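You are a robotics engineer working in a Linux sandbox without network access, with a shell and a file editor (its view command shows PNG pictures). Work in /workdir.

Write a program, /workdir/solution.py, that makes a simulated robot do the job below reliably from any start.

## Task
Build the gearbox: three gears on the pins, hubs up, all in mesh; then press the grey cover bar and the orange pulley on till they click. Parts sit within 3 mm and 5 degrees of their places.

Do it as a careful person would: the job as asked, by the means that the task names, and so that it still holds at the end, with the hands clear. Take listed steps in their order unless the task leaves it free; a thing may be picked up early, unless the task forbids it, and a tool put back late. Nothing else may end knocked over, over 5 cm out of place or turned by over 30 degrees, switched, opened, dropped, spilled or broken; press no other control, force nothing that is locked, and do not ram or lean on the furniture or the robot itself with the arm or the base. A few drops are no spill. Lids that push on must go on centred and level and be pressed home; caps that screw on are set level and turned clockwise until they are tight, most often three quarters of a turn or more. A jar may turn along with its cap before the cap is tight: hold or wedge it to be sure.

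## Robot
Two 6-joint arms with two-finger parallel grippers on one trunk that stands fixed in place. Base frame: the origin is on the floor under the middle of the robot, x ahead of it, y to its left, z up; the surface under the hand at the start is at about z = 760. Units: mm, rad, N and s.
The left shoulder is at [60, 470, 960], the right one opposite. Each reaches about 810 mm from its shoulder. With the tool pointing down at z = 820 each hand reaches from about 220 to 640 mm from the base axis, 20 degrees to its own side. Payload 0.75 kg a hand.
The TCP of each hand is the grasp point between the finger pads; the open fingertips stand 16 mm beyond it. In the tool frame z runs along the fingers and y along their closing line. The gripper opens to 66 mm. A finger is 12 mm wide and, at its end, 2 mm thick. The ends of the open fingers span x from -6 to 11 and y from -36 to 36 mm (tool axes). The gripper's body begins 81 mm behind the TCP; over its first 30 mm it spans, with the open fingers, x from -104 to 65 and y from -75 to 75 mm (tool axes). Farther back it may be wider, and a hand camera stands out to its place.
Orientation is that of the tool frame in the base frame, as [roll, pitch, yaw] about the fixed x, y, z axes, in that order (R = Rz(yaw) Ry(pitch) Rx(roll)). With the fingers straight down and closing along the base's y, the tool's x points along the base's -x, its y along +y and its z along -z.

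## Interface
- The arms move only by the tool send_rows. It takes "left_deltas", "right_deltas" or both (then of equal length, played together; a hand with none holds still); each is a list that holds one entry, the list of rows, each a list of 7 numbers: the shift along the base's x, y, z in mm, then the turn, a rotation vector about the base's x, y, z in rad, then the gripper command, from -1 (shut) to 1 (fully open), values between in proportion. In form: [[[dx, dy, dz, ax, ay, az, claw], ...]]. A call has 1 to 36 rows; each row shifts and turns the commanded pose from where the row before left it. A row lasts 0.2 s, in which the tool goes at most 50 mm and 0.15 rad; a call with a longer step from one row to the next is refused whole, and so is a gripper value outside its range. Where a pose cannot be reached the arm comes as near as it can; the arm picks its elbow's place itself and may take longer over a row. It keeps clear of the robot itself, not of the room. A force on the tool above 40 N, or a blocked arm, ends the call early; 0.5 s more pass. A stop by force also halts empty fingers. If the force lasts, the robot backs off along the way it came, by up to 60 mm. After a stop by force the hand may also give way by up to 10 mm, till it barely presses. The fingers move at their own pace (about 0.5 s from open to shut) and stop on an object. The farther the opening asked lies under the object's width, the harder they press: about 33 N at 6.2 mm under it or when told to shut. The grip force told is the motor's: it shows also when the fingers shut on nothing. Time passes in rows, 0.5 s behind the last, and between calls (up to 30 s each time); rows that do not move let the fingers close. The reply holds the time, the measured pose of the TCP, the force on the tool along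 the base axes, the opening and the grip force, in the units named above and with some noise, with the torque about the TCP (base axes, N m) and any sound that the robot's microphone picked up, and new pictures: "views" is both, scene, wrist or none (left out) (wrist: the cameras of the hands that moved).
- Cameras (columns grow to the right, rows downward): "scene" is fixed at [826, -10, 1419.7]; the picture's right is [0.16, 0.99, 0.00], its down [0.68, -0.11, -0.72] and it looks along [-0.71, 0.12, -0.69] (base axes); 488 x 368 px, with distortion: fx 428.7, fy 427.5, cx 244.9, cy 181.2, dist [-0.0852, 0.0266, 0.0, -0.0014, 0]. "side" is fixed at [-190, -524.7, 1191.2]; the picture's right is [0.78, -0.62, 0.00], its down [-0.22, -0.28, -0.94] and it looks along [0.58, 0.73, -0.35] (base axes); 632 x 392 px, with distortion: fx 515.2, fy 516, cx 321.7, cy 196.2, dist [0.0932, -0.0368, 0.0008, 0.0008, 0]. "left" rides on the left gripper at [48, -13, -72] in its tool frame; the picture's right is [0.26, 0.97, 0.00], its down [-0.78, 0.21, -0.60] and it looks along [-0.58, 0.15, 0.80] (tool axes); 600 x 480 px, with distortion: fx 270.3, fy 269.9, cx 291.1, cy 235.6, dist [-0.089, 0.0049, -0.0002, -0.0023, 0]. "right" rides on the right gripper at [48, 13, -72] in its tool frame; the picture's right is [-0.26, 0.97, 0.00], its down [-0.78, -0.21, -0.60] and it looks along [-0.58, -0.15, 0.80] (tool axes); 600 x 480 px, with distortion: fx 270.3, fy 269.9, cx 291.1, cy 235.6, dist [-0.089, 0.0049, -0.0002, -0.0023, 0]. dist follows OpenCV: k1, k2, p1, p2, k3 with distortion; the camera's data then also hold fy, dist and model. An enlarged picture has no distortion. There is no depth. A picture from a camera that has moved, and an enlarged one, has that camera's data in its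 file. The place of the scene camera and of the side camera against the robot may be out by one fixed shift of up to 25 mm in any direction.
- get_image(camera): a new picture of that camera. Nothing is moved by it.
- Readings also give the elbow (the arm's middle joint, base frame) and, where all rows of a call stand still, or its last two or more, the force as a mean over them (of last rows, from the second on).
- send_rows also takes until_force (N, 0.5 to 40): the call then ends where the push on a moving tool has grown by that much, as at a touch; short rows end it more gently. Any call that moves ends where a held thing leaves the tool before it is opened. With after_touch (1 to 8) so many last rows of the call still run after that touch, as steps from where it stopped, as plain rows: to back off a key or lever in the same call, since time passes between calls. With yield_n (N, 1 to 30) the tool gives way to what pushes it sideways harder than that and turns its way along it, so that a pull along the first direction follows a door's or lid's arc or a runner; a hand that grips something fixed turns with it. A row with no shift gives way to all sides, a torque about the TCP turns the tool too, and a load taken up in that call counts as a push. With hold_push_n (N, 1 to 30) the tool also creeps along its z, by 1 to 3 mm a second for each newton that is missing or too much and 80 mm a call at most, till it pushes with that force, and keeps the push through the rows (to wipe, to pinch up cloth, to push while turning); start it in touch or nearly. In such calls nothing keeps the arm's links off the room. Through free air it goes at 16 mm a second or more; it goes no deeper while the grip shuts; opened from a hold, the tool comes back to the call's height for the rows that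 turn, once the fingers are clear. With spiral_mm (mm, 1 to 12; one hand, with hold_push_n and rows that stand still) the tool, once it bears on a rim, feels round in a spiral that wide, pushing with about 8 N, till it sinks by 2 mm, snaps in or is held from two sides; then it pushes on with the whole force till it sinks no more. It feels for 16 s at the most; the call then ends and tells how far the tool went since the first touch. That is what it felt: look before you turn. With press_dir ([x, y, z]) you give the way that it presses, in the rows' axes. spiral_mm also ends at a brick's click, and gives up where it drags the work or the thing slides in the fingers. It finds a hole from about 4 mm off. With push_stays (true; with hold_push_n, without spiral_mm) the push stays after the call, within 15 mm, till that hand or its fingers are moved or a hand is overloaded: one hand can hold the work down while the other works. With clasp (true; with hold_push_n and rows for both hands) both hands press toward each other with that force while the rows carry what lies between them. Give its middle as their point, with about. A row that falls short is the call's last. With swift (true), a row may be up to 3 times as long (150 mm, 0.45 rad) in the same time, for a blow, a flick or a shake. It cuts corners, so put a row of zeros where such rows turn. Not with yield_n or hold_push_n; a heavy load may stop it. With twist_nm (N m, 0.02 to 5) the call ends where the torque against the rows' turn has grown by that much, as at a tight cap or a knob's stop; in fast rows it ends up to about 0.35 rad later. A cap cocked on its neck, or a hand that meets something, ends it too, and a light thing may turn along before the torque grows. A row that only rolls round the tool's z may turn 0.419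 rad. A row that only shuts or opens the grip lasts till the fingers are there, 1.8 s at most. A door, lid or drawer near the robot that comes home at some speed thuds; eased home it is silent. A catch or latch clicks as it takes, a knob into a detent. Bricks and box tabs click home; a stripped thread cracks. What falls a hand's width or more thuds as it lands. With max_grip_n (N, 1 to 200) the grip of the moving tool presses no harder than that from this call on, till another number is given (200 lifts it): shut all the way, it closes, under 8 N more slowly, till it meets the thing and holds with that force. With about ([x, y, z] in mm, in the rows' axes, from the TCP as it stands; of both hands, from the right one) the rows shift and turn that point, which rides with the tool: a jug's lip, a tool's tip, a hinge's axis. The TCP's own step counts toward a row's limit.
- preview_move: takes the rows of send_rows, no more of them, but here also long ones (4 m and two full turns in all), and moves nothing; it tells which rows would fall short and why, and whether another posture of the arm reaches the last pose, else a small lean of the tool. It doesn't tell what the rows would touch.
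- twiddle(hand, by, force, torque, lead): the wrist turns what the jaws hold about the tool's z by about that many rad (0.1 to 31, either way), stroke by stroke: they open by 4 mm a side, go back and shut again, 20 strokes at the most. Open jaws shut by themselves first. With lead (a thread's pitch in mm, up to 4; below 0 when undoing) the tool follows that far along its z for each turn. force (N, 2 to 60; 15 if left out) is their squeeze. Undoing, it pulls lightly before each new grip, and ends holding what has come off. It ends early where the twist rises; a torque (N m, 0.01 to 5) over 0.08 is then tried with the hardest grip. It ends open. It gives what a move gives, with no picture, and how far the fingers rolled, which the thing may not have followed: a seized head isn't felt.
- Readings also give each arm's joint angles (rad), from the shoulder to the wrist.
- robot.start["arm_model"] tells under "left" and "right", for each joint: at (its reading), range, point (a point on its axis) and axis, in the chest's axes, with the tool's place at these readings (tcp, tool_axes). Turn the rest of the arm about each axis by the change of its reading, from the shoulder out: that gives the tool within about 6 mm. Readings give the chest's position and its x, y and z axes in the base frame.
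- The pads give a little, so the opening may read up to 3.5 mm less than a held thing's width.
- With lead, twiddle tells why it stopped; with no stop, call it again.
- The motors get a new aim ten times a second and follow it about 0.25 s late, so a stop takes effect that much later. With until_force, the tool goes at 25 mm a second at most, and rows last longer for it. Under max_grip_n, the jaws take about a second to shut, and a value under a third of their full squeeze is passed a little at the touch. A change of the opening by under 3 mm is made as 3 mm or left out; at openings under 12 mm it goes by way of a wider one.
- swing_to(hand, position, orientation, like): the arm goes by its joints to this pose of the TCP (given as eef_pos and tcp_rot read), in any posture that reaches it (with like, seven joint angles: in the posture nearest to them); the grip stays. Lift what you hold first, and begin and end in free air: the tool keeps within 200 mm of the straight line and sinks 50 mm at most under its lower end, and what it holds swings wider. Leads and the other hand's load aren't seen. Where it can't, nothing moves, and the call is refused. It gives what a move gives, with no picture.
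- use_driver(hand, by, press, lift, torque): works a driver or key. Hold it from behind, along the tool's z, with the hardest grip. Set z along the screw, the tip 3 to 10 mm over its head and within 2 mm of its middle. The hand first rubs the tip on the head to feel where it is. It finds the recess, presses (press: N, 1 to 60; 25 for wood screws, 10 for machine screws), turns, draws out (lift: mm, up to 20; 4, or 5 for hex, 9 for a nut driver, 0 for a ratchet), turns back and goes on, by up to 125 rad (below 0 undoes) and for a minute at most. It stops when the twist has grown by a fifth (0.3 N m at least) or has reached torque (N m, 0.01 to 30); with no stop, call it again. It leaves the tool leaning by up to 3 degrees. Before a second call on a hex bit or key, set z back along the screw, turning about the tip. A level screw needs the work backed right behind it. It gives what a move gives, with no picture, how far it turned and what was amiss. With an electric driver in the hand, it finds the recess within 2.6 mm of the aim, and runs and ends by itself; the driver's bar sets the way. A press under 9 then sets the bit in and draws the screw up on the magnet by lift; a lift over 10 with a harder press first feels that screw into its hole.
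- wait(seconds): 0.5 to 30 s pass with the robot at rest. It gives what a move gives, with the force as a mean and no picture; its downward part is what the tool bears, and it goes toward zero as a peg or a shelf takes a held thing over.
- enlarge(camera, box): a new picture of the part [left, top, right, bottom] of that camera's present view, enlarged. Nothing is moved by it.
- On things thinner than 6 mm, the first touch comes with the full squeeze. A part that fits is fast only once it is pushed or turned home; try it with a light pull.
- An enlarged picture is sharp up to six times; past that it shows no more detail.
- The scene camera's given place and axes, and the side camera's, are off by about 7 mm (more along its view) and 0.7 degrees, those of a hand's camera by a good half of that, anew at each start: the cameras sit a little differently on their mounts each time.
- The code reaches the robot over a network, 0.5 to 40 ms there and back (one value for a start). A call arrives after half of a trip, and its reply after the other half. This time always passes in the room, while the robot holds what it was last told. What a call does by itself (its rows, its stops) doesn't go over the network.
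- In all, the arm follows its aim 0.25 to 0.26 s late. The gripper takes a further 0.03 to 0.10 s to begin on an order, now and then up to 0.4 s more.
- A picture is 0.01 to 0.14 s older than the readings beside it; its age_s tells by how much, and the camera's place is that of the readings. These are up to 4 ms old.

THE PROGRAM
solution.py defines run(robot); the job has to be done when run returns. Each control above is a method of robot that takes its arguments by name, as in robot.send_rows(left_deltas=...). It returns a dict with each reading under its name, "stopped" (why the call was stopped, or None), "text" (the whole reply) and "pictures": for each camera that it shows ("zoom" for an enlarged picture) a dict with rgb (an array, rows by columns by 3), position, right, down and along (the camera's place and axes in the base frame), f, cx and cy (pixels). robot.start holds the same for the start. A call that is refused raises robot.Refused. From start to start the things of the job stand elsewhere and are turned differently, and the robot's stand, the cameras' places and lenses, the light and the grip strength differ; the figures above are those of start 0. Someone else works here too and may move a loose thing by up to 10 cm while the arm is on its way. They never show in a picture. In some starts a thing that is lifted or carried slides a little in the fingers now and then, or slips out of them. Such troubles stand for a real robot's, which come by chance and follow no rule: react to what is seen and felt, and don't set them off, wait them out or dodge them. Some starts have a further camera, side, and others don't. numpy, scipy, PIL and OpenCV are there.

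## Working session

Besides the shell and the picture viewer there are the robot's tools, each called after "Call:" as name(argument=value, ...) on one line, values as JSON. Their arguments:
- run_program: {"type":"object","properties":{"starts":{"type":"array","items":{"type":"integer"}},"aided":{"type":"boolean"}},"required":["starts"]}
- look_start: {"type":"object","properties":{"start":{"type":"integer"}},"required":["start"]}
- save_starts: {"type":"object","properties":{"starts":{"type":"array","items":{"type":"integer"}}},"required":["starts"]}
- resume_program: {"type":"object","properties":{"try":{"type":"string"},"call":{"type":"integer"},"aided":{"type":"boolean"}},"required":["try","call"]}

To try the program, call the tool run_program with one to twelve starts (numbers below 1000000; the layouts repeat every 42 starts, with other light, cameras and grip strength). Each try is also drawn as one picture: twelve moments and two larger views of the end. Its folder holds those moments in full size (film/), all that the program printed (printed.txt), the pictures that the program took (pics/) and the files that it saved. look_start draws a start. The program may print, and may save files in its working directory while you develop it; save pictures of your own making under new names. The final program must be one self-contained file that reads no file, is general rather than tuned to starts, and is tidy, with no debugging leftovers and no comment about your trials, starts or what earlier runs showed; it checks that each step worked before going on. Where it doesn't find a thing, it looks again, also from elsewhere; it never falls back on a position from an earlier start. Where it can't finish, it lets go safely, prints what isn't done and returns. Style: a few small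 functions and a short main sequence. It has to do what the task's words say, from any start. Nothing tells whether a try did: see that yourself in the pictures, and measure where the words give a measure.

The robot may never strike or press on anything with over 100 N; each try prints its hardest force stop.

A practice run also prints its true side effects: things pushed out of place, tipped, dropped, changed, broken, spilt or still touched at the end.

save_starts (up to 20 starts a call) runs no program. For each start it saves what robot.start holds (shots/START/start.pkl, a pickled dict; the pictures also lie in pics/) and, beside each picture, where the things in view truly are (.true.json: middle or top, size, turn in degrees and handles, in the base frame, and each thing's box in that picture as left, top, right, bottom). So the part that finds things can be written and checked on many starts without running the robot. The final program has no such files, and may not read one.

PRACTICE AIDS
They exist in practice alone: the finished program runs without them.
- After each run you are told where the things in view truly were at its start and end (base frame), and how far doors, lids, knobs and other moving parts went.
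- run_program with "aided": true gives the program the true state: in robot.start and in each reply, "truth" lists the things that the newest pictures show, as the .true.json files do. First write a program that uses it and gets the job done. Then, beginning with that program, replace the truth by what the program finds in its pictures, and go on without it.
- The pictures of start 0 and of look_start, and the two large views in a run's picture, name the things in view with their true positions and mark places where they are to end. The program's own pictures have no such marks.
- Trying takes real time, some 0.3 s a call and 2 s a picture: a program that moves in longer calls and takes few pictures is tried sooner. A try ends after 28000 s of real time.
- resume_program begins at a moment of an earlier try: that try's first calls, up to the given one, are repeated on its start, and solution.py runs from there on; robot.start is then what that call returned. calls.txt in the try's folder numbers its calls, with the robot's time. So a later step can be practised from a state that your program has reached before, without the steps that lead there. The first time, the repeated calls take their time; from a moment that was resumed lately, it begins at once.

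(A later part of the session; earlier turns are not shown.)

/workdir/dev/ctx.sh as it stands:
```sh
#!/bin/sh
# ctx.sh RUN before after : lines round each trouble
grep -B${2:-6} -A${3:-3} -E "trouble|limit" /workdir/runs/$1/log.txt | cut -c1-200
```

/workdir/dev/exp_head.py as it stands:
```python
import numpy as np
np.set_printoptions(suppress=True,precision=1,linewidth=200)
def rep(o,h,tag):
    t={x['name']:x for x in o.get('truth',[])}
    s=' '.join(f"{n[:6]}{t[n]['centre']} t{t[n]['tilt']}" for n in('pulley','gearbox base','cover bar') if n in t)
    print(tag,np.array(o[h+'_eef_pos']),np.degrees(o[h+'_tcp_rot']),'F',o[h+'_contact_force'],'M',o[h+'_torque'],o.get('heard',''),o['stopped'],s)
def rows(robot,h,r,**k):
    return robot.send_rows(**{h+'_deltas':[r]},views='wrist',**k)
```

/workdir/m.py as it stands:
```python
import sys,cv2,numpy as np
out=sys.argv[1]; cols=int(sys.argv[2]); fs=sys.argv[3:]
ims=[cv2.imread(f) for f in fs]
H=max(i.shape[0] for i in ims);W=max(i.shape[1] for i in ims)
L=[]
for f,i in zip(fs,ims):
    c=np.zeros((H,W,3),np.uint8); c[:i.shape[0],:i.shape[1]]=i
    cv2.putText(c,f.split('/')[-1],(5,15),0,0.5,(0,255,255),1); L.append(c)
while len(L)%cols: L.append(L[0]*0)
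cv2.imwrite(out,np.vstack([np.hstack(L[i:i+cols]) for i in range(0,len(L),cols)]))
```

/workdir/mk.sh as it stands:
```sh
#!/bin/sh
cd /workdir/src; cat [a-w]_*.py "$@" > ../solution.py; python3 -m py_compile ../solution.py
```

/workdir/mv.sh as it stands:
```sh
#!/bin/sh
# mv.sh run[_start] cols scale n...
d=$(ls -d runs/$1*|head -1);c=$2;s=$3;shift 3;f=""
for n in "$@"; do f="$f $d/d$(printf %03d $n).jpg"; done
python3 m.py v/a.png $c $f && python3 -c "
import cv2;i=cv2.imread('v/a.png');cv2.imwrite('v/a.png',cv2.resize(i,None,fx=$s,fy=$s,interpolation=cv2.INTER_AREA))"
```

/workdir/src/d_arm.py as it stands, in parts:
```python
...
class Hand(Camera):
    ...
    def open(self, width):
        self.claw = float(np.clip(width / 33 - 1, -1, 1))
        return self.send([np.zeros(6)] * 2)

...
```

```bash
cd /workdir; sed -n 70,90p runs/029_start30/log.txt | cut -c1-220; sed -n 285,325p runs/029_start30/calls.txt | cut -c1-200; cat runs/029_start30/printed.txt | head -30; ls runs/029_start30 | grep -v -E "^[dk][0-9]"; ls runs/029_start30/film
```

```text
c255 #117 trouble: the cover bar is not in the hand q 
c261 #120 survey [478.32  86.5  760.  ] [ 0.   0.  86.3] [391.  95. 766.] [344. -57. 761.] q 0.94 0.96 0.95
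c261 #120 plan cover bar left 0.4 -0.4 q 
c267 #122 settle 20.0 [ -9.9   2.9 -24.2] [-0.3  0.3  2.5] q 0.97 0.96
c269 #123 settle 6 [ 0.6 -0.8 -4.2] [-1.8  3.5  3. ] q 0.95
c271 #124 settle 0 [ 0.1  0.6 -0.2] [-0.8  2.6  1.9] q 0.95
c284 #131 watch rel [-0.4 -6.  42.4] [-0.5 -0.3] yaw -0.3 F [-7.7  4.  -0.1] true [-0.2 -5.7 41.5] 179 q 0.93 0.74 0.19 0.77 0.94 0.88 0.76
c287 #134 watch rel [ 2.2  0.9 35.5] [ 0.2 -0.4] yaw -0.0 F [ 1.7 -0.3  2. ] true [ 2.1  0.6 35.5] 179 q 0.92 0.91 0.76
c287 #134 settle 8 [-3.3  2.3 -6.2] [ 1.7 -0.3  2. ] q 
c290 #137 watch rel [ 1.1  0.9 28.9] [-0.2  0.2] yaw -0.0 F [ 0.1 -0.4  2.5] true [ 0.7  0.7 28.5] 180 q 0.93 0.91 0.75
c290 #137 settle 0 [-0.1  1.4 -0.4] [ 0.1 -0.4  2.5] q 
c293 #140 watch rel [ 0.5  1.1 29. ] [ 0.1 -0.1] yaw 0.2 F [ 0.3 -0.1  2.2] true [ 0.1  1.4 28.5] 180 q 0.95 0.91 0.77
c293 #140 settle 0 [ 0.3  1.1 -0.7] [ 0.3 -0.1  2.2] q 
c296 #143 watch rel [-0.5 -0.4  8.9] [-0.1 -0.1] yaw -0.1 F [ 0.8 -1.   3.1] true [0.  0.  8.5] 180 q 0.91 0.93 0.85
c299 #146 watch rel [-0.3 -0.6  0.1] [ 0.  -0.4] yaw -0.2 F [1.4 0.1 5. ] true [ 0.   0.  -0.5] 180 q 0.82 0.85 0.86
c306 #148 placed cover bar [-0.01 -0.09 -0.01] [-0.05 -0.02 -0.  ] q 0.88 0.84
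c312 #150 settle 10 [-1.3 -0.3 -7.5] [0.7 0.3 2.2] q 0.91 0.88
c314 #151 settle 0 [1.3 0.3 0.3] [-1.5  2.6  1.5] q 0.88
c316 #151 press 12 [-1.4  3.  13.2] [ 1.05 -1.07 -7.13] q 
c317 #151 press 20 [-4.6  6.3 20.5] [ 1.27 -1.09 -7.14] q 
c318 #151 press 26 [-3.6  4.5 28.3] [ 1.51 -1.11 -7.08] q 
285 465.3 s send_rows
286 465.3 s enlarge
287 465.4 s enlarge
288 470.8 s send_rows
289 470.9 s enlarge
290 470.9 s enlarge
291 476.4 s send_rows
292 476.4 s enlarge
293 476.5 s enlarge
294 482.0 s send_rows
295 482.0 s enlarge
296 482.1 s enlarge
297 483.7 s send_rows
298 483.8 s enlarge
299 483.8 s enlarge
300 485.3 s send_rows
301 487.0 s send_rows
302 491.8 s send_rows
303 493.8 s send_rows
304 497.5 s send_rows
305 497.5 s enlarge
306 498.9 s enlarge
307 499.9 s send_rows
308 501.0 s send_rows
309 503.3 s send_rows
310 503.4 s enlarge
311 508.8 s send_rows
312 508.8 s enlarge
313 514.3 s send_rows
314 514.3 s enlarge
315 515.9 s send_rows
316 518.9 s send_rows
317 521.8 s send_rows
318 524.8 s send_rows
319 527.7 s send_rows
320 530.6 s send_rows
321 533.6 s send_rows
322 535.3 s send_rows
323 536.5 s send_rows
324 537.4 s send_rows
325 538.4 s send_rows
c234 #108 the cover bar is not where it was
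c255 #117 the cover bar is not in the hand
c326 #151 the cover bar does not click
c355 #158 the cover bar does not click
c384 #165 the cover bar does not click
c412 #172 the cover bar does not click
c441 #179 the cover bar does not click
c470 #186 the cover bar does not click
c499 #193 the cover bar does not click
Not fitted: cover bar, pulley (the cover bar does not click).
calls.txt
film
film.png
log.txt
pics
printed.txt
solution.py
00_0s.png
01_25s.png
02_56s.png
03_124s.png
04_191s.png
05_273s.png
06_359s.png
07_413s.png
08_492s.png
09_654s.png
10_764s.png
11_874s.png
```

```bash
cd /workdir; for r in runs/028_* runs/029_*; do echo $r; grep -E "press|heard" $r/log.txt | cut -c1-120 | head -12 | awk '{printf "%s | ", $0} END {print ""}' | sed 's/  */ /g' | cut -c1-900; done
```

```text
runs/028_start10
c287 #132 press 12 [-1.7 -1. 14. ] [ 1.34 0.06 -6.85] q | c288 #132 press 20 [-4.3 -3.5 21.3] [ 1.75 0.06 -7.01] q | c289 #132 press 26 [-6.5 -4.3 27.7] [ 1.93 0. -7.14] q | c290 #132 heard heard: snap q | c290 #132 press 30 [-7.1 -6.9 32.7] [ 1.48 0.04 -8.03] q | c384 #169 press 12 [-2.4 -1.7 13.8] [ 1.7 0.28 -5.54] q | c385 #169 press 20 [-3.5 -1.9 21.4] [ 1.97 0.55 -5.72] q | c386 #169 heard heard: snap q | c386 #169 press 26 [-7.2 -4.6 26.2] [ 1.89 0.06 -6.91] q | 
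runs/028_start5
c238 #113 press 12 [-0.9 1.6 14. ] [ 0.25 0.59 -7.74] q | c239 #113 press 20 [-2.5 -3.4 21. ] [ 0.37 0.63 -7.86] q | c240 #113 heard heard: snap q | c240 #113 press 26 [-11.3 -13.8 23.7] [-0.05 0.65 -8.95] q | c303 #140 press 12 [-0.4 0.3 13.6] [ 0.34 0.23 -7.56] q | c304 #140 heard heard: snap q | c304 #140 press 20 [-2.2 -2. 21.8] [ 0.18 0.39 -8.68] q | 
runs/028_start6
c263 #119 press 12 [-0.4 2. 13.3] [-0.12 0.41 -7.19] q | c264 #119 press 20 [-2. 1.8 19.5] [ 0.1 0.34 -7.29] q | c265 #119 heard heard: snap q | c265 #119 press 26 [-1.5 4.1 27.8] [ 0.27 0.34 -8.3 ] q | c360 #163 press 12 [-2.2 4.2 13.4] [-0.53 -1.29 -6.64] q | c361 #163 press 20 [-2.1 4.1 20.7] [-0.19 -1.68 -6.59] q | c362 #163 heard heard: snap q | c362 #163 press 26 [-7.6 10.9 23.7] [-0.4 -1.13 -7.52] q | 
runs/028_start7
c224 #105 press 12 [-2. -1.6 13.6] [ 0.22 0.39 -7.38] q | c225 #105 press 20 [-2.2 -2. 19.7] [ 0.37 0.45 -7.49] q | c226 #105 heard heard: snap q | c226 #105 press 26 [-7.2 -8.9 25.1] [ 0.31 -0.24 -8.51] q | c282 #128 press 12 [ 0. -0.2 13.7] [ 1.65 0.81 -7.37] q | c283 #128 press 20 [-4.2 -5.9 22. ] [ 2.12 0.99 -7.49] q | c284 #128 heard heard: snap q | c284 #128 press 26 [-6.1 -6.7 26.2] [ 1.63 0.76 -8.6 ] q | 
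runs/028_start8
c266 #127 press 12 [-2.9 3.3 13.7] [ 0.23 -1.68 -7.2 ] q | c267 #127 press 20 [-3.7 5. 21.2] [ 0.43 -1.79 -7.35] q | c268 #127 heard heard: snap q | c268 #127 press 26 [-1.4 3.5 26.7] [ 0.09 -1.59 -8.32] q | c327 #152 press 12 [ 0.5 0.7 13.2] [ 0.97 -0.89 -7.71] q | c328 #152 heard heard: snap q | c328 #152 press 20 [-2.2 4. 20.4] [ 1.13 -1.28 -8.64] q | 
runs/028_start9
c348 #192 press 12 [-4.1 5.2 14.5] [ 3.4 -2.44 -5.84] q | c349 #192 press 20 [-6.9 7. 19.9] [ 4.97 -3.99 -6.16] q | c350 #192 press 26 [-6.2 8.3 26.9] [ 5.36 -4.11 -6.23] q | c351 #192 heard heard: snap q | c351 #192 press 30 [-6.6 8.6 31.9] [ 5.48 -4.05 -7.05] q | c420 #223 press 12 [-1.8 -0.9 13.2] [ 0.74 2.38 -3.76] q | c421 #223 press 20 [-5.6 -4.4 21.3] [ 4.05 4.99 -3.42] q | c422 #223 heard heard: snap q | c422 #223 press 26 [-8.6 -7.4 26.9] [ 9.14 7.47 -2.22] q | 
runs/029_start12

runs/029_start14
c235 #116 press 12 [-2.4 3.6 14.8] [ 0.88 -2.64 -5.35] q | c236 #116 press 20 [-2.2 2.5 20.7] [ 1.77 -3.88 -5.63] q | c237 #116 heard heard: snap q | c237 #116 press 26 [-5.1 6.6 25.2] [ 1.69 -3.66 -6.66] q | c295 #140 press 12 [-3.6 4.4 13.5] [ 2.15 -3.02 -3.76] q | c296 #140 press 20 [-3. 1.7 20.6] [ 3.95 -5.51 -3.8 ] q | c297 #140 heard heard: snap q | c297 #140 press 26 [-3. 3.3 28. ] [ 3.64 -5.28 -4.74] q | 
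runs/029_start17
c278 #137 press 12 [-3.5 -3. 12.6] [ 0.15 0.24 -7.09] q | c279 #137 press 20 [-6.9 -6.5 19.5] [ 0.25 0.18 -7.31] q | c280 #137 heard heard: snap q | c280 #137 press 26 [-5.4 -4.1 23.7] [-0.11 -0.06 -8.51] q | c366 #171 press 12 [-3.8 -2.1 15.1] [ 0.8 0.3 -6.12] q | c367 #171 heard heard: snap q | c367 #171 press 20 [ 0. 0. 20.8] [ 0.3 -0.03 -7.34] q | 
runs/029_start20
c271 #129 press 12 [-1. -1.2 13.4] [-0.08 0.07 -7.71] q | c272 #129 press 20 [-3.7 -3.9 21.8] [ 0.03 0.32 -7.98] q | c273 #129 heard heard: snap q | c273 #129 press 26 [-3.4 -2.8 27.9] [-0.18 -0.05 -8.87] q | c329 #154 press 12 [-1.3 0.4 13.6] [ 1.6 0.4 -6.61] q | c330 #154 heard heard: snap q | c330 #154 press 20 [-0.3 1.4 21.6] [ 1.7 0.33 -7.83] q | 
runs/029_start22
c217 #106 press 12 [-2.1 3.3 14. ] [ 3.09 -2.24 -6.33] q | c218 #106 press 20 [-9. 10.2 19. ] [ 4.49 -3.59 -6.67] q | c219 #106 press 26 [-2. 3.3 27.2] [ 4.63 -3.58 -6.94] q | c220 #106 heard heard: snap q | c220 #106 press 30 [-9. 8.7 29.3] [ 4.39 -3.48 -7.67] q | c278 #130 press 12 [ 0.4 0.5 14. ] [ 3.36 -3.9 -4.29] q | c279 #130 press 20 [-3. 5.2 21.1] [ 5.08 -6.04 -4.23] q | c280 #130 heard heard: snap q | c280 #130 press 26 [-7.8 10. 27.8] [ 7.51 -8.51 -5.78] q | 
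runs/029_start24
c484 #261 press 12 [-5.5 -4.5 12.3] [ 1.62 0.48 -6.07] q | c485 #261 press 20 [-7.7 -7.5 19.2] [ 1.8 0.45 -6.32] q | c486 #261 heard heard: snap q | c486 #261 press 26 [-7.7 -5.7 25.8] [ 1.85 0.12 -7.64] q | c546 #286 press 12 [-4.7 -2.9 12.9] [ 2.5 1.95 -4.17] q | c547 #286 heard heard: snap q | c547 #286 press 20 [-5.7 -6.1 18.6] [ 2.27 1.97 -5.3 ] q | 
runs/029_start27
c258 #129 press 12 [-1.5 1.2 12.6] [ 0.13 -0.33 -8.24] q | c259 #129 press 20 [-0.8 1.1 21.8] [ 0.23 -0.28 -8.36] q | c260 #129 heard heard: snap q | c260 #129 press 26 [-6.4 5.9 24.5] [ 0.13 -0.18 -9.06] q | c338 #159 press 12 [-1.6 2.4 15.1] [ 0.98 -0.34 -7.04] q | c339 #159 heard heard: snap q | c339 #159 press 20 [-6.5 5.2 19.3] [ 0.68 0.2 -8.06] q | 
runs/029_start28

runs/029_start30
c316 #151 press 12 [-1.4 3. 13.2] [ 1.05 -1.07 -7.13] q | c317 #151 press 20 [-4.6 6.3 20.5] [ 1.27 -1.09 -7.14] q | c318 #151 press 26 [-3.6 4.5 28.3] [ 1.51 -1.11 -7.08] q | c319 #151 press 30 [-4.9 5.1 33.1] [ 1.6 -1.07 -7.16] q | c320 #151 press 30 [-8.4 7.2 33.6] [ 1.57 -1.06 -7.22] q | c321 #151 press 30 [-9.3 8.2 33.6] [ 1.5 -1.03 -7.26] q | c344 #158 press 12 [-1.4 2. 14. ] [-0.11 -0.91 -7.15] q | c345 #158 press 20 [-2.1 1.9 20.3] [ 0.02 -1.01 -7.19] q | c346 #158 press 26 [-6.3 6.1 24.7] [ 0.09 -0.99 -7.14] q | c347 #158 press 30 [-6.1 6.4 32. ] [ 0.23 -1. -7.2 ] q | c348 #158 press 30 [-6.5 7.4 31.2] [ 0.18 -0.76 -7.28] q | c349 #158 press 30 [-7.5 7. 34.6] [ 0.26 -0.75 -7.39] q | 
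runs/029_start31
c247 #123 press 12 [-7.1 7.8 12.2] [ 0.74 -2.75 -5.94] q | c248 #123 press 20 [-3.5 5.1 18.5] [ 1.12 -3.01 -6.11] q | c249 #123 heard heard: snap q | c249 #123 press 26 [-6.6 7.6 24.8] [ 0.74 -2.83 -7.22] q | c337 #157 press 12 [-3.1 4.4 12.7] [ 1.13 -1.86 -5.61] q | c338 #157 heard heard: snap q | c338 #157 press 20 [-6.8 8.4 18.1] [ 0.99 -2.17 -6.57] q | 
```

```bash
cd /workdir; sed -n 62,72p runs/029_start30/log.txt | cut -c1-220; sed -n 245,258p runs/029_start30/calls.txt; dev/ctx.sh 029_start28 8 3; sed -n 275,290p runs/029_start28/calls.txt;  sed -n 325,340p runs/029_start28/calls.txt; ./mv.sh 029_start30 3 0.8 112 116 117 118 121 122
```

```text
c228 #106 plan cover bar left 0.3 -0.6 q 
c234 #108 trouble: the cover bar is not where it was q 0.92 0.00
c241 #112 survey [478.32  86.5  760.  ] [ 0.   0.  86.3] [406.  85. 764.] [344. -57. 761.] q 0.94 0.17 0.96 0.95
c241 #112 plan cover bar left 0.4 -0.6 q 
c247 #114 settle 20.0 [ -7.7  -0.8 -16.8] [0.  0.3 2.4] q 0.96 0.96
c249 #115 settle 6 [ 1.6 -0.9 -4. ] [-2.2  2.7  2.5] q 0.92
c251 #116 settle 0 [-1.   0.5 -0.7] [-1.2  1.   2.8] q 0.95
c255 #117 said stopped in row 7 (left hand): the held thing left the tool q 0.95
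c255 #117 trouble: the cover bar is not in the hand q 
c261 #120 survey [478.32  86.5  760.  ] [ 0.   0.  86.3] [391.  95. 766.] [344. -57. 761.] q 0.94 0.96 0.95
c261 #120 plan cover bar left 0.4 -0.4 q 
245 387.9 s send_rows
246 393.8 s send_rows
247 393.8 s enlarge
248 399.2 s send_rows
249 399.2 s enlarge
250 404.6 s send_rows
251 404.7 s enlarge
252 405.8 s send_rows
253 407.2 s send_rows
254 407.2 s enlarge
255 409.7 s send_rows
256 413.3 s send_rows
257 413.3 s get_image
258 413.4 s enlarge
c163 #72 settle 0 [0.  1.  0.8] [1.2 0.8 2. ] q 
c166 #74 watch rel [ 2.   1.5 24.4] [-0.3 -0.4] yaw 2.9 F [0.  1.2 8. ] true [ 2.9  1.7 24. ] 0 q 0.87 0.83
c169 #76 watch rel [ 2.3  1.5 24.3] [-0.2 -0.5] yaw 2.9 F [-1.4 -1.2  9.7] true [ 2.9  1.7 24. ] 0 q 0.90 0.82
c170 #76 said the right tool went since the first touch: [-1.1, -3.5, -23.8] / stopped in row 12 (right hand): it sank and bears again, or is held from two sides q 
c172 #78 watch rel [-0.1  0.1  0.6] [-0.4 -2.7] yaw 3.4 F [ 0.5 -0.4  2.1] true [0.2 0.1 0. ] 2 q 0.73 0.67
c178 #80 placed red gear [-0.33 -0.16  0.72] [-0.13  0.03  1.32] q 0.80 0.84
c184 #84 survey [ 413.18 -147.26  760.  ] [  0.     0.   -12.72] [518.  17. 763.] [350. 191. 762.] [446.  13. 763.] q 0.82 0.93 0.97 0.96
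c184 #84 plan blue gear right 0.5 0.0 q 
c190 #86 trouble: the blue gear is not where it was q 0.86 0.00
c198 #91 survey [ 413.2  -147.29  760.  ] [  0.     0.   -12.71] [499.  87. 763.] [350. 191. 762.] [446.  13. 763.] q 0.79 0.00 0.90 0.97 0.97
c198 #91 plan blue gear left 0.2 0.0 q 
c206 #94 settle 44.0 [ -5.9  -3.1 -42.2] [ 1.6 -1.4  3.8] q 0.32 0.86 0.92
--
c262 #120 watch rel [-0.   0.   0.4] [ 0.1 -1. ] yaw -2.2 F [-2.6 -1.9  0.7] true [0.5 0.1 0.5] 1 q 0.74 0.76
c268 #122 placed blue gear [-0.26 -0.37  0.49] [-0.27  0.04  2.77] q 0.79 0.84
c273 #125 survey [ 412.76 -151.58  760.  ] [  0.     0.   -15.95] [350. 192. 762.] [446.  13. 763.] q 0.84 0.98 0.96
c273 #125 plan cover bar left 0.1 -0.7 q 
c279 #127 settle 20.0 [  1.4   0.5 -23.9] [ 2.2 -0.6  3.5] q 0.95 0.92
c281 #128 settle 6 [ 2.6  0.4 -4.8] [-1.6  2.1  2.4] q 0.90
c283 #129 settle 0 [ 1.  -0.3 -0.1] [-2.6  2.3  2.8] q 0.90
c287 #130 said stopped in row 4 (left hand): the held thing left the tool q 0.95
c287 #130 trouble: the cover bar is not in the hand q 
c293 #133 survey [ 412.68 -151.62  760.  ] [  0.     0.   -15.96] [341. 195. 762.] [446.  13. 763.] q 0.86 0.93 0.95
c293 #133 plan cover bar left 0.1 -0.8 q 
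c299 #135 settle 20.0 [  1.1   4.1 -24.3] [ 0.6 -0.3  2.9] q 0.94 0.92
--
c318 #141 survey [ 412.77 -151.59  760.  ] [  0.     0.   -15.96] [373.  21. 763.] [446.  13. 763.] q 0.83 0.90 0.97
c318 #141 plan cover bar right 0.3 0.5 q 
c324 #143 settle 20.0 [ -9.5   2.4 -20.8] [0.1 0.2 2.5] q 0.96 0.92
c326 #144 settle 6 [-1.5 -0.1 -5.6] [-0.2 -0.3  2.9] q 0.94
c328 #145 settle 0 [-0.7  2.9  0.7] [-0.8  0.4  2.7] q 0.94
c330 #146 settle 0 [1.8 2.  0.6] [-3.7 -4.1  5.5] q 0.93
c332 #147 settle 0 [0.4 2.1 1.1] [-5.4 -6.   3.2] q 0.93
c336 #148 said stopped in row 10 (right hand): the held thing left the tool q 0.91
c336 #148 trouble: the cover bar is not in the hand q 
c346 #155 survey [ 412.42 -151.74  760.  ] [  0.     0.   -15.98] None [446.  13. 763.] q 0.84 0.35 0.35 0.37 0.13 0.15 0.97
c440 #211 trouble: the cover bar is nowhere to be seen q 0.18 0.29 0.11 0.00 0.01 0.00 0.00 0.00
c450 #218 survey [ 412.36 -151.77  760.  ] [  0.     0.   -15.98] None [446.  13. 763.] q 0.82 0.35 0.36 0.34 0.17 0.13 0.97
c544 #274 trouble: the cover bar is nowhere to be seen q 0.12 0.11 0.27 0.00 0.02 0.00 0.00 0.00
c554 #281 survey [ 412.48 -151.72  760.  ] [  0.     0.   -15.97] None [446.  13. 763.] q 0.83 0.34 0.36 0.13 0.25 0.36 0.96
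c649 #338 trouble: the cover bar is nowhere to be seen q 0.12 0.11 0.12 0.00 0.01 0.00 0.00 0.00
c659 #345 survey [ 412.19 -151.82  760.  ] [  0.   0. -16.] None [446.  13. 764.] q 0.82 0.34 0.13 0.36 0.36 0.24 0.96
c753 #401 trouble: the cover bar is nowhere to be seen q 0.13 0.11 0.10 0.00 0.01 0.00 0.00 0.01
c763 #408 survey [ 412.55 -151.69  760.  ] [  0.     0.   -15.97] None [446.  13. 763.] q 0.82 0.35 0.15 0.34 0.16 0.36 0.97
c857 #464 trouble: the cover bar is nowhere to be seen q 0.19 0.31 0.11 0.00 0.01 0.00 0.01 0.00
c867 #471 survey [ 412.47 -151.72  760.  ] [  0.     0.   -15.97] None [446.  13. 763.] q 0.83 0.34 0.36 0.13 0.17 0.26 0.96
c961 #527 trouble: the cover bar is nowhere to be seen q 0.18 0.30 0.11 0.00 0.01 0.00 0.00 0.00
275 450.4 s send_rows
276 450.4 s enlarge
277 452.0 s send_rows
278 457.9 s send_rows
279 457.9 s enlarge
280 463.3 s send_rows
281 463.3 s enlarge
282 468.7 s send_rows
283 468.7 s enlarge
284 469.8 s send_rows
285 471.1 s send_rows
286 471.1 s enlarge
287 473.5 s send_rows
288 477.0 s send_rows
289 477.0 s get_image
290 477.1 s enlarge
325 549.5 s send_rows
326 549.5 s enlarge
327 554.9 s send_rows
328 554.9 s enlarge
329 560.3 s send_rows
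330 560.3 s enlarge
331 565.7 s send_rows
332 565.7 s enlarge
333 566.8 s send_rows
334 568.1 s send_rows
335 568.1 s enlarge
336 571.2 s send_rows
337 574.8 s send_rows
338 574.8 s get_image
339 574.8 s enlarge
340 575.6 s get_image
```

View /workdir/v/a.png

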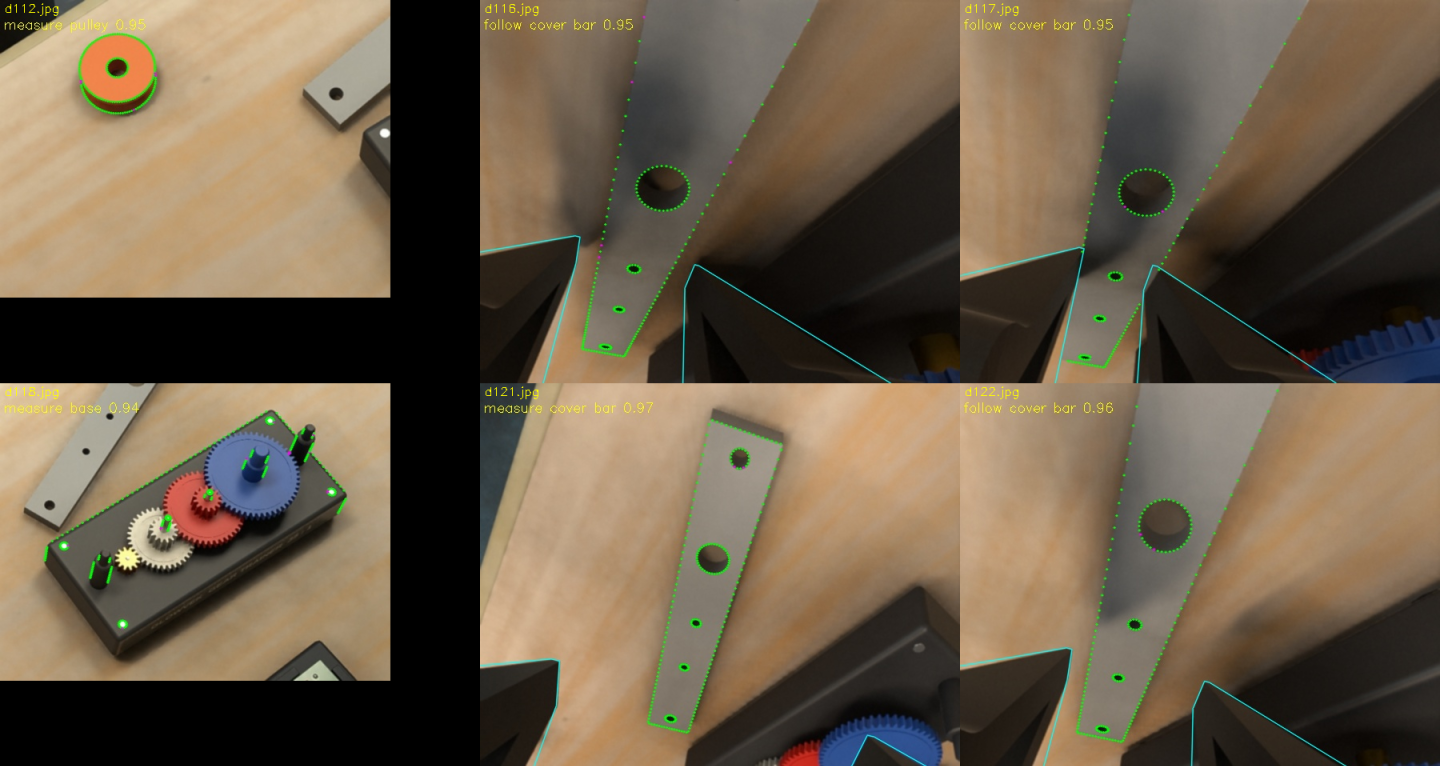

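```bash
cd /workdir; grep -B3 -A1 "left the tool" runs/0*/log.txt | grep -v trouble | cut -c1-170 | head -50; cat dev/exp_head.py - > solution.py <<'E'
def run(robot):
    h='left'
    for k in range(4):
        o=rows(robot,h,[[0,0,0,0,0,0,-1]]*10);rep(o,h,f"still {o['left_width']} {o['left_gripper_force']}")
    for k in range(8):
        o=rows(robot,h,[[0,0,2,0,0,0,-1]]*6);rep(o,h,f"up {o['left_width']} {o['left_gripper_force']}")
        if o['stopped']:return
    for k in range(8):
        o=rows(robot,h,[[0,-3,0,0,0,0,-1]]*6);rep(o,h,f"over {o['left_width']} {o['left_gripper_force']}")
        if o['stopped']:return
E
```

```text
runs/023_start1/log.txt-c384 #207 pick 0 [-0.3  0.8 -0.5] [0.1 2.1 2.9] q 0.93
runs/023_start1/log.txt-c397 #213 watch rel [ -6.4 -26.   40.7] [-0.3 13.1] yaw -0.2 F [-4.5  3.9  0.3] q 0.96 0.83 0.70 0.92 0.83 0.69
runs/023_start1/log.txt:c408 #218 heard heard: thud / stopped in row 15 (left hand): the held thing left the tool q 0.18 0.94 0.96
--
runs/028_start8/log.txt-c192 #89 settle 20.0 [ -0.6   1.3 -20.6] [-0.2 -0.6  2.4] q 0.94 0.89
runs/028_start8/log.txt-c194 #90 settle 6 [ 0.8 -1.4 -5.2] [-1.4  2.9  2.2] q 0.84
runs/028_start8/log.txt-c196 #91 settle 0 [-0.8  0.2 -0.2] [-1.2  1.8  3.1] q 0.82
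runs/028_start8/log.txt:c200 #92 said stopped in row 6 (left hand): the held thing left the tool q 0.87
--
runs/029_start28/log.txt-c279 #127 settle 20.0 [  1.4   0.5 -23.9] [ 2.2 -0.6  3.5] q 0.95 0.92
runs/029_start28/log.txt-c281 #128 settle 6 [ 2.6  0.4 -4.8] [-1.6  2.1  2.4] q 0.90
runs/029_start28/log.txt-c283 #129 settle 0 [ 1.  -0.3 -0.1] [-2.6  2.3  2.8] q 0.90
runs/029_start28/log.txt:c287 #130 said stopped in row 4 (left hand): the held thing left the tool q 0.95
--
runs/029_start28/log.txt-c328 #145 settle 0 [-0.7  2.9  0.7] [-0.8  0.4  2.7] q 0.94
runs/029_start28/log.txt-c330 #146 settle 0 [1.8 2.  0.6] [-3.7 -4.1  5.5] q 0.93
runs/029_start28/log.txt-c332 #147 settle 0 [0.4 2.1 1.1] [-5.4 -6.   3.2] q 0.93
runs/029_start28/log.txt:c336 #148 said stopped in row 10 (right hand): the held thing left the tool q 0.91
--
runs/029_start30/log.txt-c247 #114 settle 20.0 [ -7.7  -0.8 -16.8] [0.  0.3 2.4] q 0.96 0.96
runs/029_start30/log.txt-c249 #115 settle 6 [ 1.6 -0.9 -4. ] [-2.2  2.7  2.5] q 0.92
runs/029_start30/log.txt-c251 #116 settle 0 [-1.   0.5 -0.7] [-1.2  1.   2.8] q 0.95
runs/029_start30/log.txt:c255 #117 said stopped in row 7 (left hand): the held thing left the tool q 0.95
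```

Call:
resume_program(try="029_start28", call=286, aided=true)

```text
start 28: the program ran to its end; ended at 483 s after 5 calls; force stops 0; side effects: none; picture: runs/030_start28/film.png
truly, at the start (base frame, mm): gearbox base middle [414.0, -152.0, 794.0], turned -13.0 degrees; white gear middle [459.0, 87.0, 768.0], turned -120.0 degrees; red gear middle [430.0, 208.0, 768.0], turned -4.0 degrees; blue gear middle [517.0, 11.0, 776.0], turned -173.0 degrees; cover bar middle [348.0, 186.0, 764.0], turned 94.0 degrees; pulley middle [444.0, 7.0, 766.0], turned 83.0 degrees; green practice board middle [595.0, 65.0, 774.0], turned -90.0 degrees; soldering iron middle [661.0, -56.0, 799.0], turned -90.0 degrees; steel board holder middle [595.0, 65.0, 767.0], turned -90.0 degrees; test button middle [626.0, 238.0, 780.0], slid to -0.0 (shut 0.0, open 2.0); soldering iron rest middle [660.0, -40.0, 783.0], turned -90.0 degrees; first bay contact spring middle [676.0, 130.0, 791.0], slid to -0.0 (shut 0.0, open 2.0); second bay contact spring middle [677.0, 96.0, 791.0], slid to -0.0 (shut 0.0, open 2.0)
truly, at the end (base frame, mm): gearbox base middle [413.0, -156.0, 794.0], turned -16.0 degrees; white gear middle [386.0, -149.0, 800.0], turned -151.0 degrees; red gear middle [414.0, -156.0, 807.0], turned -50.0 degrees; blue gear middle [446.0, -166.0, 822.0], turned 151.0 degrees; cover bar middle [342.0, 189.0, 764.0], turned 94.0 degrees; pulley middle [444.0, 7.0, 766.0], turned 83.0 degrees; green practice board middle [595.0, 65.0, 774.0], turned -90.0 degrees; steel board holder middle [595.0, 65.0, 767.0], turned -90.0 degrees; yellow battery tester middle [645.0, 255.0, 774.0], turned -94.0 degrees; first bay contact spring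 middle [676.0, 130.0, 791.0], slid to -0.0 (shut 0.0, open 2.0); second bay contact spring middle [677.0, 96.0, 791.0], slid to -0.0 (shut 0.0, open 2.0); empty white reel middle [535.0, -495.0, 772.0], turned -70.0 degrees; white battery charger middle [720.0, 115.0, 777.0], turned -88.0 degrees; soldering iron rest middle [660.0, -40.0, 783.0], turned -90.0 degrees; soldering iron middle [661.0, -56.0, 799.0], turned -90.0 degrees; kitchen scale tare button middle [624.0, -425.0, 779.0], slid to -0.0 (shut 0.0, open 2.0)
truly, parts that move: test button slides from 0 (shut) to 2 (open) mm: -0 at the start, -0 to -0 on the way, -0 at the end; first bay contact spring slides from 0 (shut) to 2 (open) mm: -0 at the start, -0 to -0 on the way, -0 at the end; second bay contact spring slides from 0 (shut) to 2 (open) mm: -0 at the start, -0 to -0 on the way, -0 at the end; kitchen scale tare button slides from 0 (shut) to 2 (open) mm: -0 at the start, -0 to -0 on the way, -0 at the end; top desk drawer slides from 0 (shut) to 360 (open) mm: 0 at the start, 0 to 0 on the way, 0 at the end; yellow bell button slides from 0 (shut) to 2 (open) mm: -0 at the start, -0 to -0 on the way, -0 at the end; yellow propeller turns from 0 (shut) to 360 (open) degrees: -0 at the start, -0 to -0 on the way, -0 at the end
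still 23.4 32.7 [344.5 187.2 795.9] [179.9   1.8  88.6] F [0.8, 0.7, -5.7] M [-0.07, -0.06, -0.07]  None pulley[444.0, 7.0, 766.0] t0 gearbo[413.0, -156.0, 794.0] t0 cover [343.0, 188.0, 784.0] t1
still 23.4 32.4 [344.9 186.5 796.5] [179.9   1.9  88.6] F [0.2, 0.4, -3.6] M [-0.05, -0.07, -0.04]  None pulley[444.0, 7.0, 766.0] t0 gearbo[413.0, -156.0, 794.0] t0 cover [344.0, 188.0, 784.0] t1
still 23.4 33.0 [345.2 186.1 797.1] [179.7   2.   88.6] F [0.4, 0.6, -3.0] M [-0.03, -0.02, -0.07]  None pulley[444.0, 7.0, 766.0] t0 gearbo[413.0, -156.0, 794.0] t0 cover [344.0, 187.0, 785.0] t1
still 23.4 33.1 [345.5 185.7 797.6] [179.6   2.   88.6] F [1.0, -0.2, -3.0] M [-0.06, -0.05, -0.02]  None pulley[444.0, 7.0, 766.0] t0 gearbo[413.0, -156.0, 794.0] t0 cover [344.0, 187.0, 785.0] t1
up 0.0 25.9 [345.1 186.5 807.5] [179.7   1.9  88.5] F [2.2, -1.8, 0.6] M [0.04, 0.05, -0.01]  stopped in row 6 (left hand): the held thing left the tool; the commanded pose is now the measured one pulley[444.0, 7.0, 766.0] t0 gearbo[413.0, -156.0, 794.0] t0 cover [342.0, 189.0, 764.0] t0
```

```bash
cd /workdir; cat dev/dbg.py; ./mk.sh x_dbg.py; cat > dev/slide.py <<'E'
import sys,glob,pickle,os
sys.path.insert(0,'/workdir');from solution import *
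for r in sorted(glob.glob('/workdir/runs/02[489]_*')):
    out=[]
    for f in sorted(glob.glob(r+'/k*.pkl')):
        k=pickle.load(open(f,'rb'))
        if k['kind']=='follow' and k['name']!='base' and k['T0'][2,3]>775 and len(k['blockers'])==1:
            H=k['blockers'][0][0];d=inv(H)@k['T']@inv(k['T0'])@H
            s=(inv(H)@k['T']-inv(H)@k['T0'])[:3,3];t=np.degrees(np.arccos(np.clip(k['T'][:3,2]@k['T0'][:3,2],-1,1)))
            if norm((inv(H)@k['T0'])[:3,3])<25 and(norm(s)>2.2 or t>5):out.append(f"#{f[-7:-4]} {k['name'][:5]} {s.round(1)} {t:.0f}")
    print(r[-11:],' | '.join(out))
E
python3 dev/slide.py; ./mv.sh 029_start28 3 0.8 147 148 150 151 152 153
```

```text
import json,pickle,glob,time,sys
exec(open('/workdir/src/a_geo.py').read());exec(open('/workdir/src/b_shapes.py').read());exec(open('/workdir/src/c_vision.py').read())
np.set_printoptions(suppress=True,linewidth=200,precision=2)
BASE=Base();NAMES={'gearbox base':BASE,'white gear':WHITE,'red gear':RED,'blue gear':BLUE,'cover bar':BAR,'pulley':PULLEY}
def loadpic(f):
    c=json.load(open(f.replace('.png','.json')));c['rgb']=cv2.imread(f)[:,:,::-1];return c
def truth(s):
    T={}
    for f in glob.glob(f'/workdir/shots/{s}/pics/*.true.json'):
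        for t in json.load(open(f))['things']:
            if t['name'] in NAMES:T[NAMES[t['name']]]=flat(*t['centre'][:2],760,np.radians(t['yaw']))
    return T
def draw(view,items,sc=1.5,text=''):
    im=cv2.resize(view.image[:,:,::-1].clip(0,255).astype(np.uint8),None,fx=sc,fy=sc,interpolation=cv2.INTER_CUBIC)
    def P(p):return tuple(int(x) for x in ((np.clip(p,-3000,3000)+.5)*sc-.5)*16)
    for T,sol in view.blockers:
        for s in sol:cv2.polylines(im,[cv2.convexHull(np.array([P(p) for p in view.pixels(apply(T,s.corners))]))],True,(255,255,0),1,cv2.LINE_AA,4)
    for sh,T in items:
        eye=apply(inv(T),view.eye);E=sh.edges(eye);E=E[view.shows(apply(T,E[:,:3]))]
        if len(E)==0:continue
        pl,w=match(view,T,E,.3);W=apply(T,E[:,:3]);ok=(np.abs((pl*(W-view.eye)).sum(1))<.12+.7*view.grain(T[:3,3]))&(w>.3)
        for p,o in zip(view.pixels(W),ok):cv2.circle(im,P(p),14,(0,255,0) if o else (255,0,255),-1,cv2.LINE_AA,4)
    cv2.putText(im,text,(4,16),0,.55,(0,255,255),1)
    return im
def sheet(ims,cols,f='/workdir/v/a.png'):
    H=max(i.shape[0] for i in ims);W=max(i.shape[1] for i in ims);L=[np.pad(i,((0,H-i.shape[0]),(0,W-i.shape[1]),(0,0))) for i in ims]
    while len(L)%cols:L.append(L[0]*0)
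    cv2.imwrite(f,np.vstack([np.hstack(L[i:i+cols]) for i in range(0,len(L),cols)]))
def loadk(f):
    k=pickle.load(open(f,'rb'));v=View.__new__(View);rgb=cv2.imdecode(k['jpg'],1)
    v.f,v.c,v.pose=k['f'],k['c'],k['pose'];v.image=cv2.GaussianBlur(rgb.astype(np.float32),(0,0),.7);v.size=np.array(rgb.shape[1::-1])
    v.blockers=[(B,[Solid(c) for c in S]) for B,S in k['blockers']]
    sh=Base(PARTS[:k['parts']]) if k['name']=='base' else {p.name:p for p in PARTS}[k['name']]
    return v,sh,k
def K(run,n):return loadk(glob.glob(f'/workdir/runs/{run:03d}_*/k{n:03d}.pkl')[0])
def K(run,n):
    g=f'{run:03d}_*' if isinstance(run,int) else run
    return loadk(glob.glob(f'/workdir/runs/{g}/k{n:03d}.pkl')[0])
def sigma(v,sh,T,pt):
    E=sh.edges(apply(inv(T),v.eye));E=E[v.shows(apply(T,E[:,:3]))];pl,w=match(v,T,E,.3);P=apply(T,E[:,:3]);c=apply(T,pt)
    w=w/(1+((pl*(P-v.eye)).sum(1)/.15)**2)
    J=np.c_[np.cross(P-c,pl),pl];C=inv(J.T@(J*w[:,None])+1e-9*np.eye(6))*.5**2;s=np.sqrt(np.diag(C));return len(E),np.degrees(s[:3]),s[3:]
/024_start1 #068 blue  [-0.2 -0.   4. ] 0 | #144 pulle [ 1.5 -0.2 -3.1] 2 | #170 pulle [ 0.7  0.  -1.1] 7
/024_start2 
/024_start3 
/024_start4 
028_start10 
/028_start5 #043 red g [0.7 0.  2.5] 0
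/028_start6 #041 red g [ 1.  -0.   2.7] 0 | #099 cover [-0.   0.1  2.6] 1
/028_start7 
/028_start8 #049 red g [ 2.7 -0.1  4.5] 0 | #108 cover [-0.2 -0.4  2.2] 2
/028_start9 
029_start12 #025 white [ 1.1 -0.1 -0.9] 7 | #059 white [ 1.2 -0.  -1.3] 7
029_start14 
029_start17 
029_start20 
029_start22 
029_start24 
029_start27 
029_start28 #030 white [0.2 0.1 2.5] 1
029_start30 
029_start31 
```

View /workdir/v/a.png

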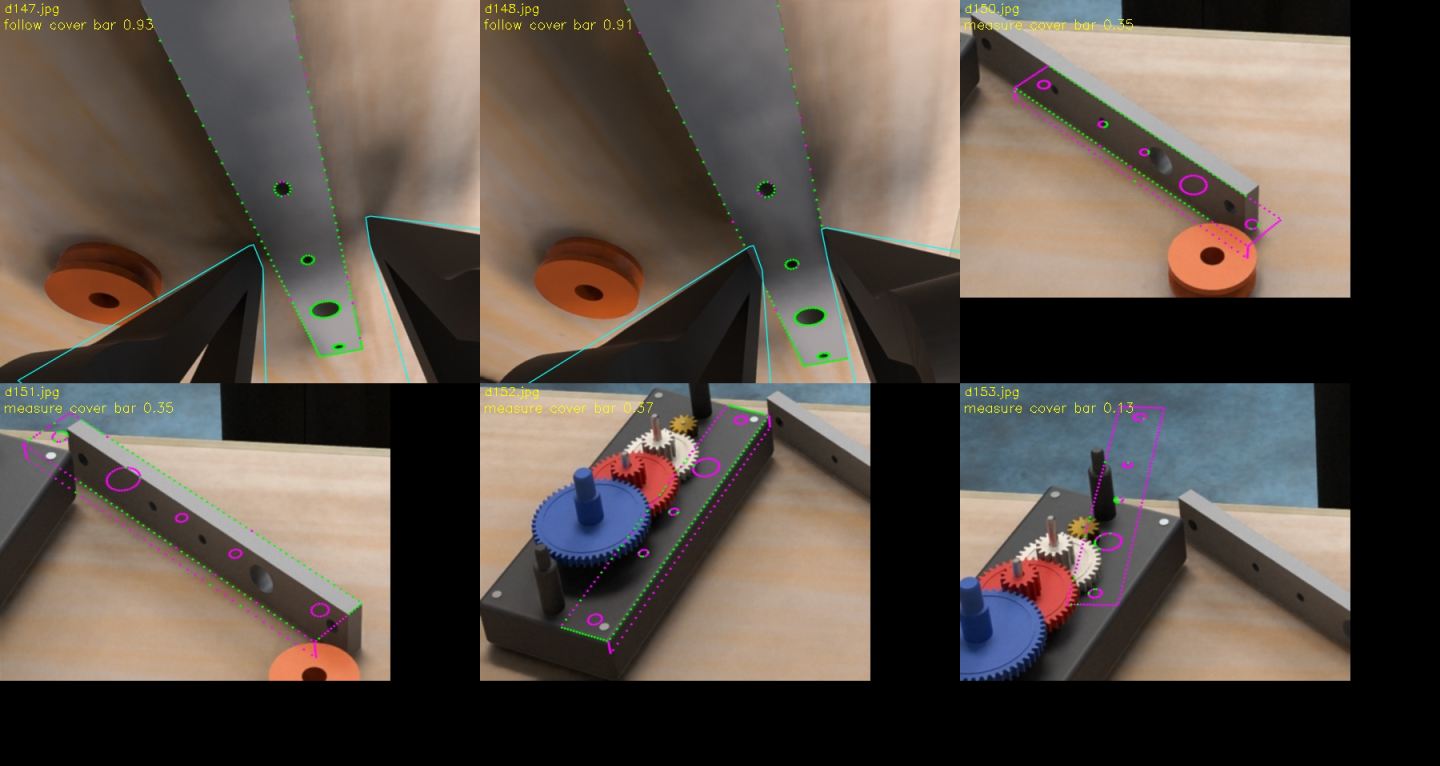

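```bash
cd /workdir; cat dev/exp_head.py - > solution.py <<'E'
def run(robot):
    h='left';c=40/33-1
    o=rows(robot,h,[[0,0,0,0,0,0,c]]*2);rep(o,h,f"start {o['left_width']}")
    for k in range(4):
        o=rows(robot,h,[[0,0,-1.5,0,0,0,c]]*2);rep(o,h,f"down {o['left_width']}")
        if o['left_contact_force'][2]>6:break
    o=rows(robot,h,[[0,0,0,0,0,0,-1]]*2);rep(o,h,f"shut {o['left_width']}")
    for k in range(8):
        o=rows(robot,h,[[0,0,4,0,0,0,-1]]*3);rep(o,h,f"up {o['left_width']} {o['left_gripper_force']}")
        if o['stopped']:return
    for k in range(4):
        o=rows(robot,h,[[0,-6,0,0,0,0,-1]]*6);rep(o,h,f"over {o['left_width']} {o['left_gripper_force']}")
        if o['stopped']:return
E
```

```text
(no output)
```

Call:
resume_program(try="029_start28", call=283, aided=true)

```text
start 28: the program ran to its end; ended at 477 s after 7 calls; force stops 0; side effects: none; picture: runs/031_start28/film.png
truly, at the start (base frame, mm): gearbox base middle [414.0, -152.0, 794.0], turned -13.0 degrees; white gear middle [459.0, 87.0, 768.0], turned -120.0 degrees; red gear middle [430.0, 208.0, 768.0], turned -4.0 degrees; blue gear middle [517.0, 11.0, 776.0], turned -173.0 degrees; cover bar middle [348.0, 186.0, 764.0], turned 94.0 degrees; pulley middle [444.0, 7.0, 766.0], turned 83.0 degrees; green practice board middle [595.0, 65.0, 774.0], turned -90.0 degrees; soldering iron middle [661.0, -56.0, 799.0], turned -90.0 degrees; steel board holder middle [595.0, 65.0, 767.0], turned -90.0 degrees; test button middle [626.0, 238.0, 780.0], slid to -0.0 (shut 0.0, open 2.0); soldering iron rest middle [660.0, -40.0, 783.0], turned -90.0 degrees; first bay contact spring middle [676.0, 130.0, 791.0], slid to -0.0 (shut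 0.0, open 2.0); second bay contact spring middle [677.0, 96.0, 791.0], slid to -0.0 (shut 0.0, open 2.0)
truly, at the end (base frame, mm): gearbox base middle [413.0, -156.0, 794.0], turned -16.0 degrees; white gear middle [386.0, -149.0, 800.0], turned -151.0 degrees; red gear middle [414.0, -156.0, 807.0], turned -50.0 degrees; blue gear middle [446.0, -166.0, 822.0], turned 151.0 degrees; cover bar middle [346.0, 190.0, 764.0], turned 93.0 degrees; pulley middle [444.0, 7.0, 766.0], turned 83.0 degrees; green practice board middle [595.0, 65.0, 774.0], turned -90.0 degrees; steel board holder middle [595.0, 65.0, 767.0], turned -90.0 degrees; yellow battery tester middle [645.0, 255.0, 774.0], turned -94.0 degrees; first bay contact spring middle [676.0, 130.0, 791.0], slid to -0.0 (shut 0.0, open 2.0); second bay contact spring middle [677.0, 96.0, 791.0], slid to -0.0 (shut 0.0, open 2.0); empty white reel middle [535.0, -495.0, 772.0], turned -70.0 degrees; white battery charger middle [720.0, 115.0, 777.0], turned -88.0 degrees; soldering iron rest middle [660.0, -40.0, 783.0], turned -90.0 degrees; soldering iron middle [661.0, -56.0, 799.0], turned -90.0 degrees; kitchen scale tare button middle [624.0, -425.0, 779.0], slid to -0.0 (shut 0.0, open 2.0)
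truly, parts that move: test button slides from 0 (shut) to 2 (open) mm: -0 at the start, -0 to -0 on the way, -0 at the end; first bay contact spring slides from 0 (shut) to 2 (open) mm: -0 at the start, -0 to -0 on the way, -0 at the end; second bay contact spring slides from 0 (shut) to 2 (open) mm: -0 at the start, -0 to -0 on the way, -0 at the end; kitchen scale tare button slides from 0 (shut) to 2 (open) mm: -0 at the start, -0 to -0 on the way, -0 at the end; top desk drawer slides from 0 (shut) to 360 (open) mm: 0 at the start, 0 to 0 on the way, 0 at the end; yellow bell button slides from 0 (shut) to 2 (open) mm: -0 at the start, -0 to -0 on the way, -0 at the end; yellow propeller turns from 0 (shut) to 360 (open) degrees: -0 at the start, -0 to -0 on the way, -0 at the end
start 39.7 [348.4 184.2 776.7] [178.9   2.5  88.5] F [-1.9, 3.1, 2.0] M [0.05, 0.07, -0.08]  None pulley[444.0, 7.0, 766.0] t0 gearbo[413.0, -156.0, 794.0] t0 cover [348.0, 186.0, 764.0] t0
down 39.7 [348.5 184.3 775. ] [178.9   2.5  88.5] F [-3.1, 4.1, 6.9] M [0.11, 0.03, 0.04]  None pulley[444.0, 7.0, 766.0] t0 gearbo[413.0, -156.0, 794.0] t0 cover [348.0, 186.0, 764.0] t0
shut 23.4 [349.1 183.7 775. ] [178.8   2.7  88.7] F [-3.9, 4.2, 8.1] M [0.15, -0.09, -0.06]  None pulley[444.0, 7.0, 766.0] t0 gearbo[413.0, -156.0, 794.0] t0 cover [349.0, 186.0, 764.0] t0
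up 23.4 33.3 [346.8 186.  775.8] [179.5   2.1  88.7] F [3.3, -2.9, -5.5] M [-0.06, -0.03, -0.05]  None pulley[444.0, 7.0, 766.0] t0 gearbo[413.0, -156.0, 794.0] t0 cover [346.0, 188.0, 765.0] t1
up 23.4 32.8 [345.6 187.1 786.7] [179.7   1.9  88.7] F [0.1, 0.7, -4.1] M [-0.04, -0.04, -0.04]  None pulley[444.0, 7.0, 766.0] t0 gearbo[413.0, -156.0, 794.0] t0 cover [344.0, 189.0, 776.0] t1
up 23.4 32.3 [344.3 188.  797.3] [179.9   1.7  88.7] F [0.7, 1.9, -5.1] M [-0.09, -0.04, -0.07]  None pulley[444.0, 7.0, 766.0] t0 gearbo[413.0, -156.0, 794.0] t0 cover [343.0, 189.0, 787.0] t1
up 0.0 25.9 [345.8 186.6 809.7] [179.6   1.9  88.5] F [1.8, -1.7, 0.0] M [-0.01, 0.11, -0.02]  stopped in row 3 (left hand): the held thing left the tool; the commanded pose is now the measured one pulley[444.0, 7.0, 766.0] t0 gearbo[413.0, -156.0, 794.0] t0 cover [346.0, 190.0, 764.0] t0
```

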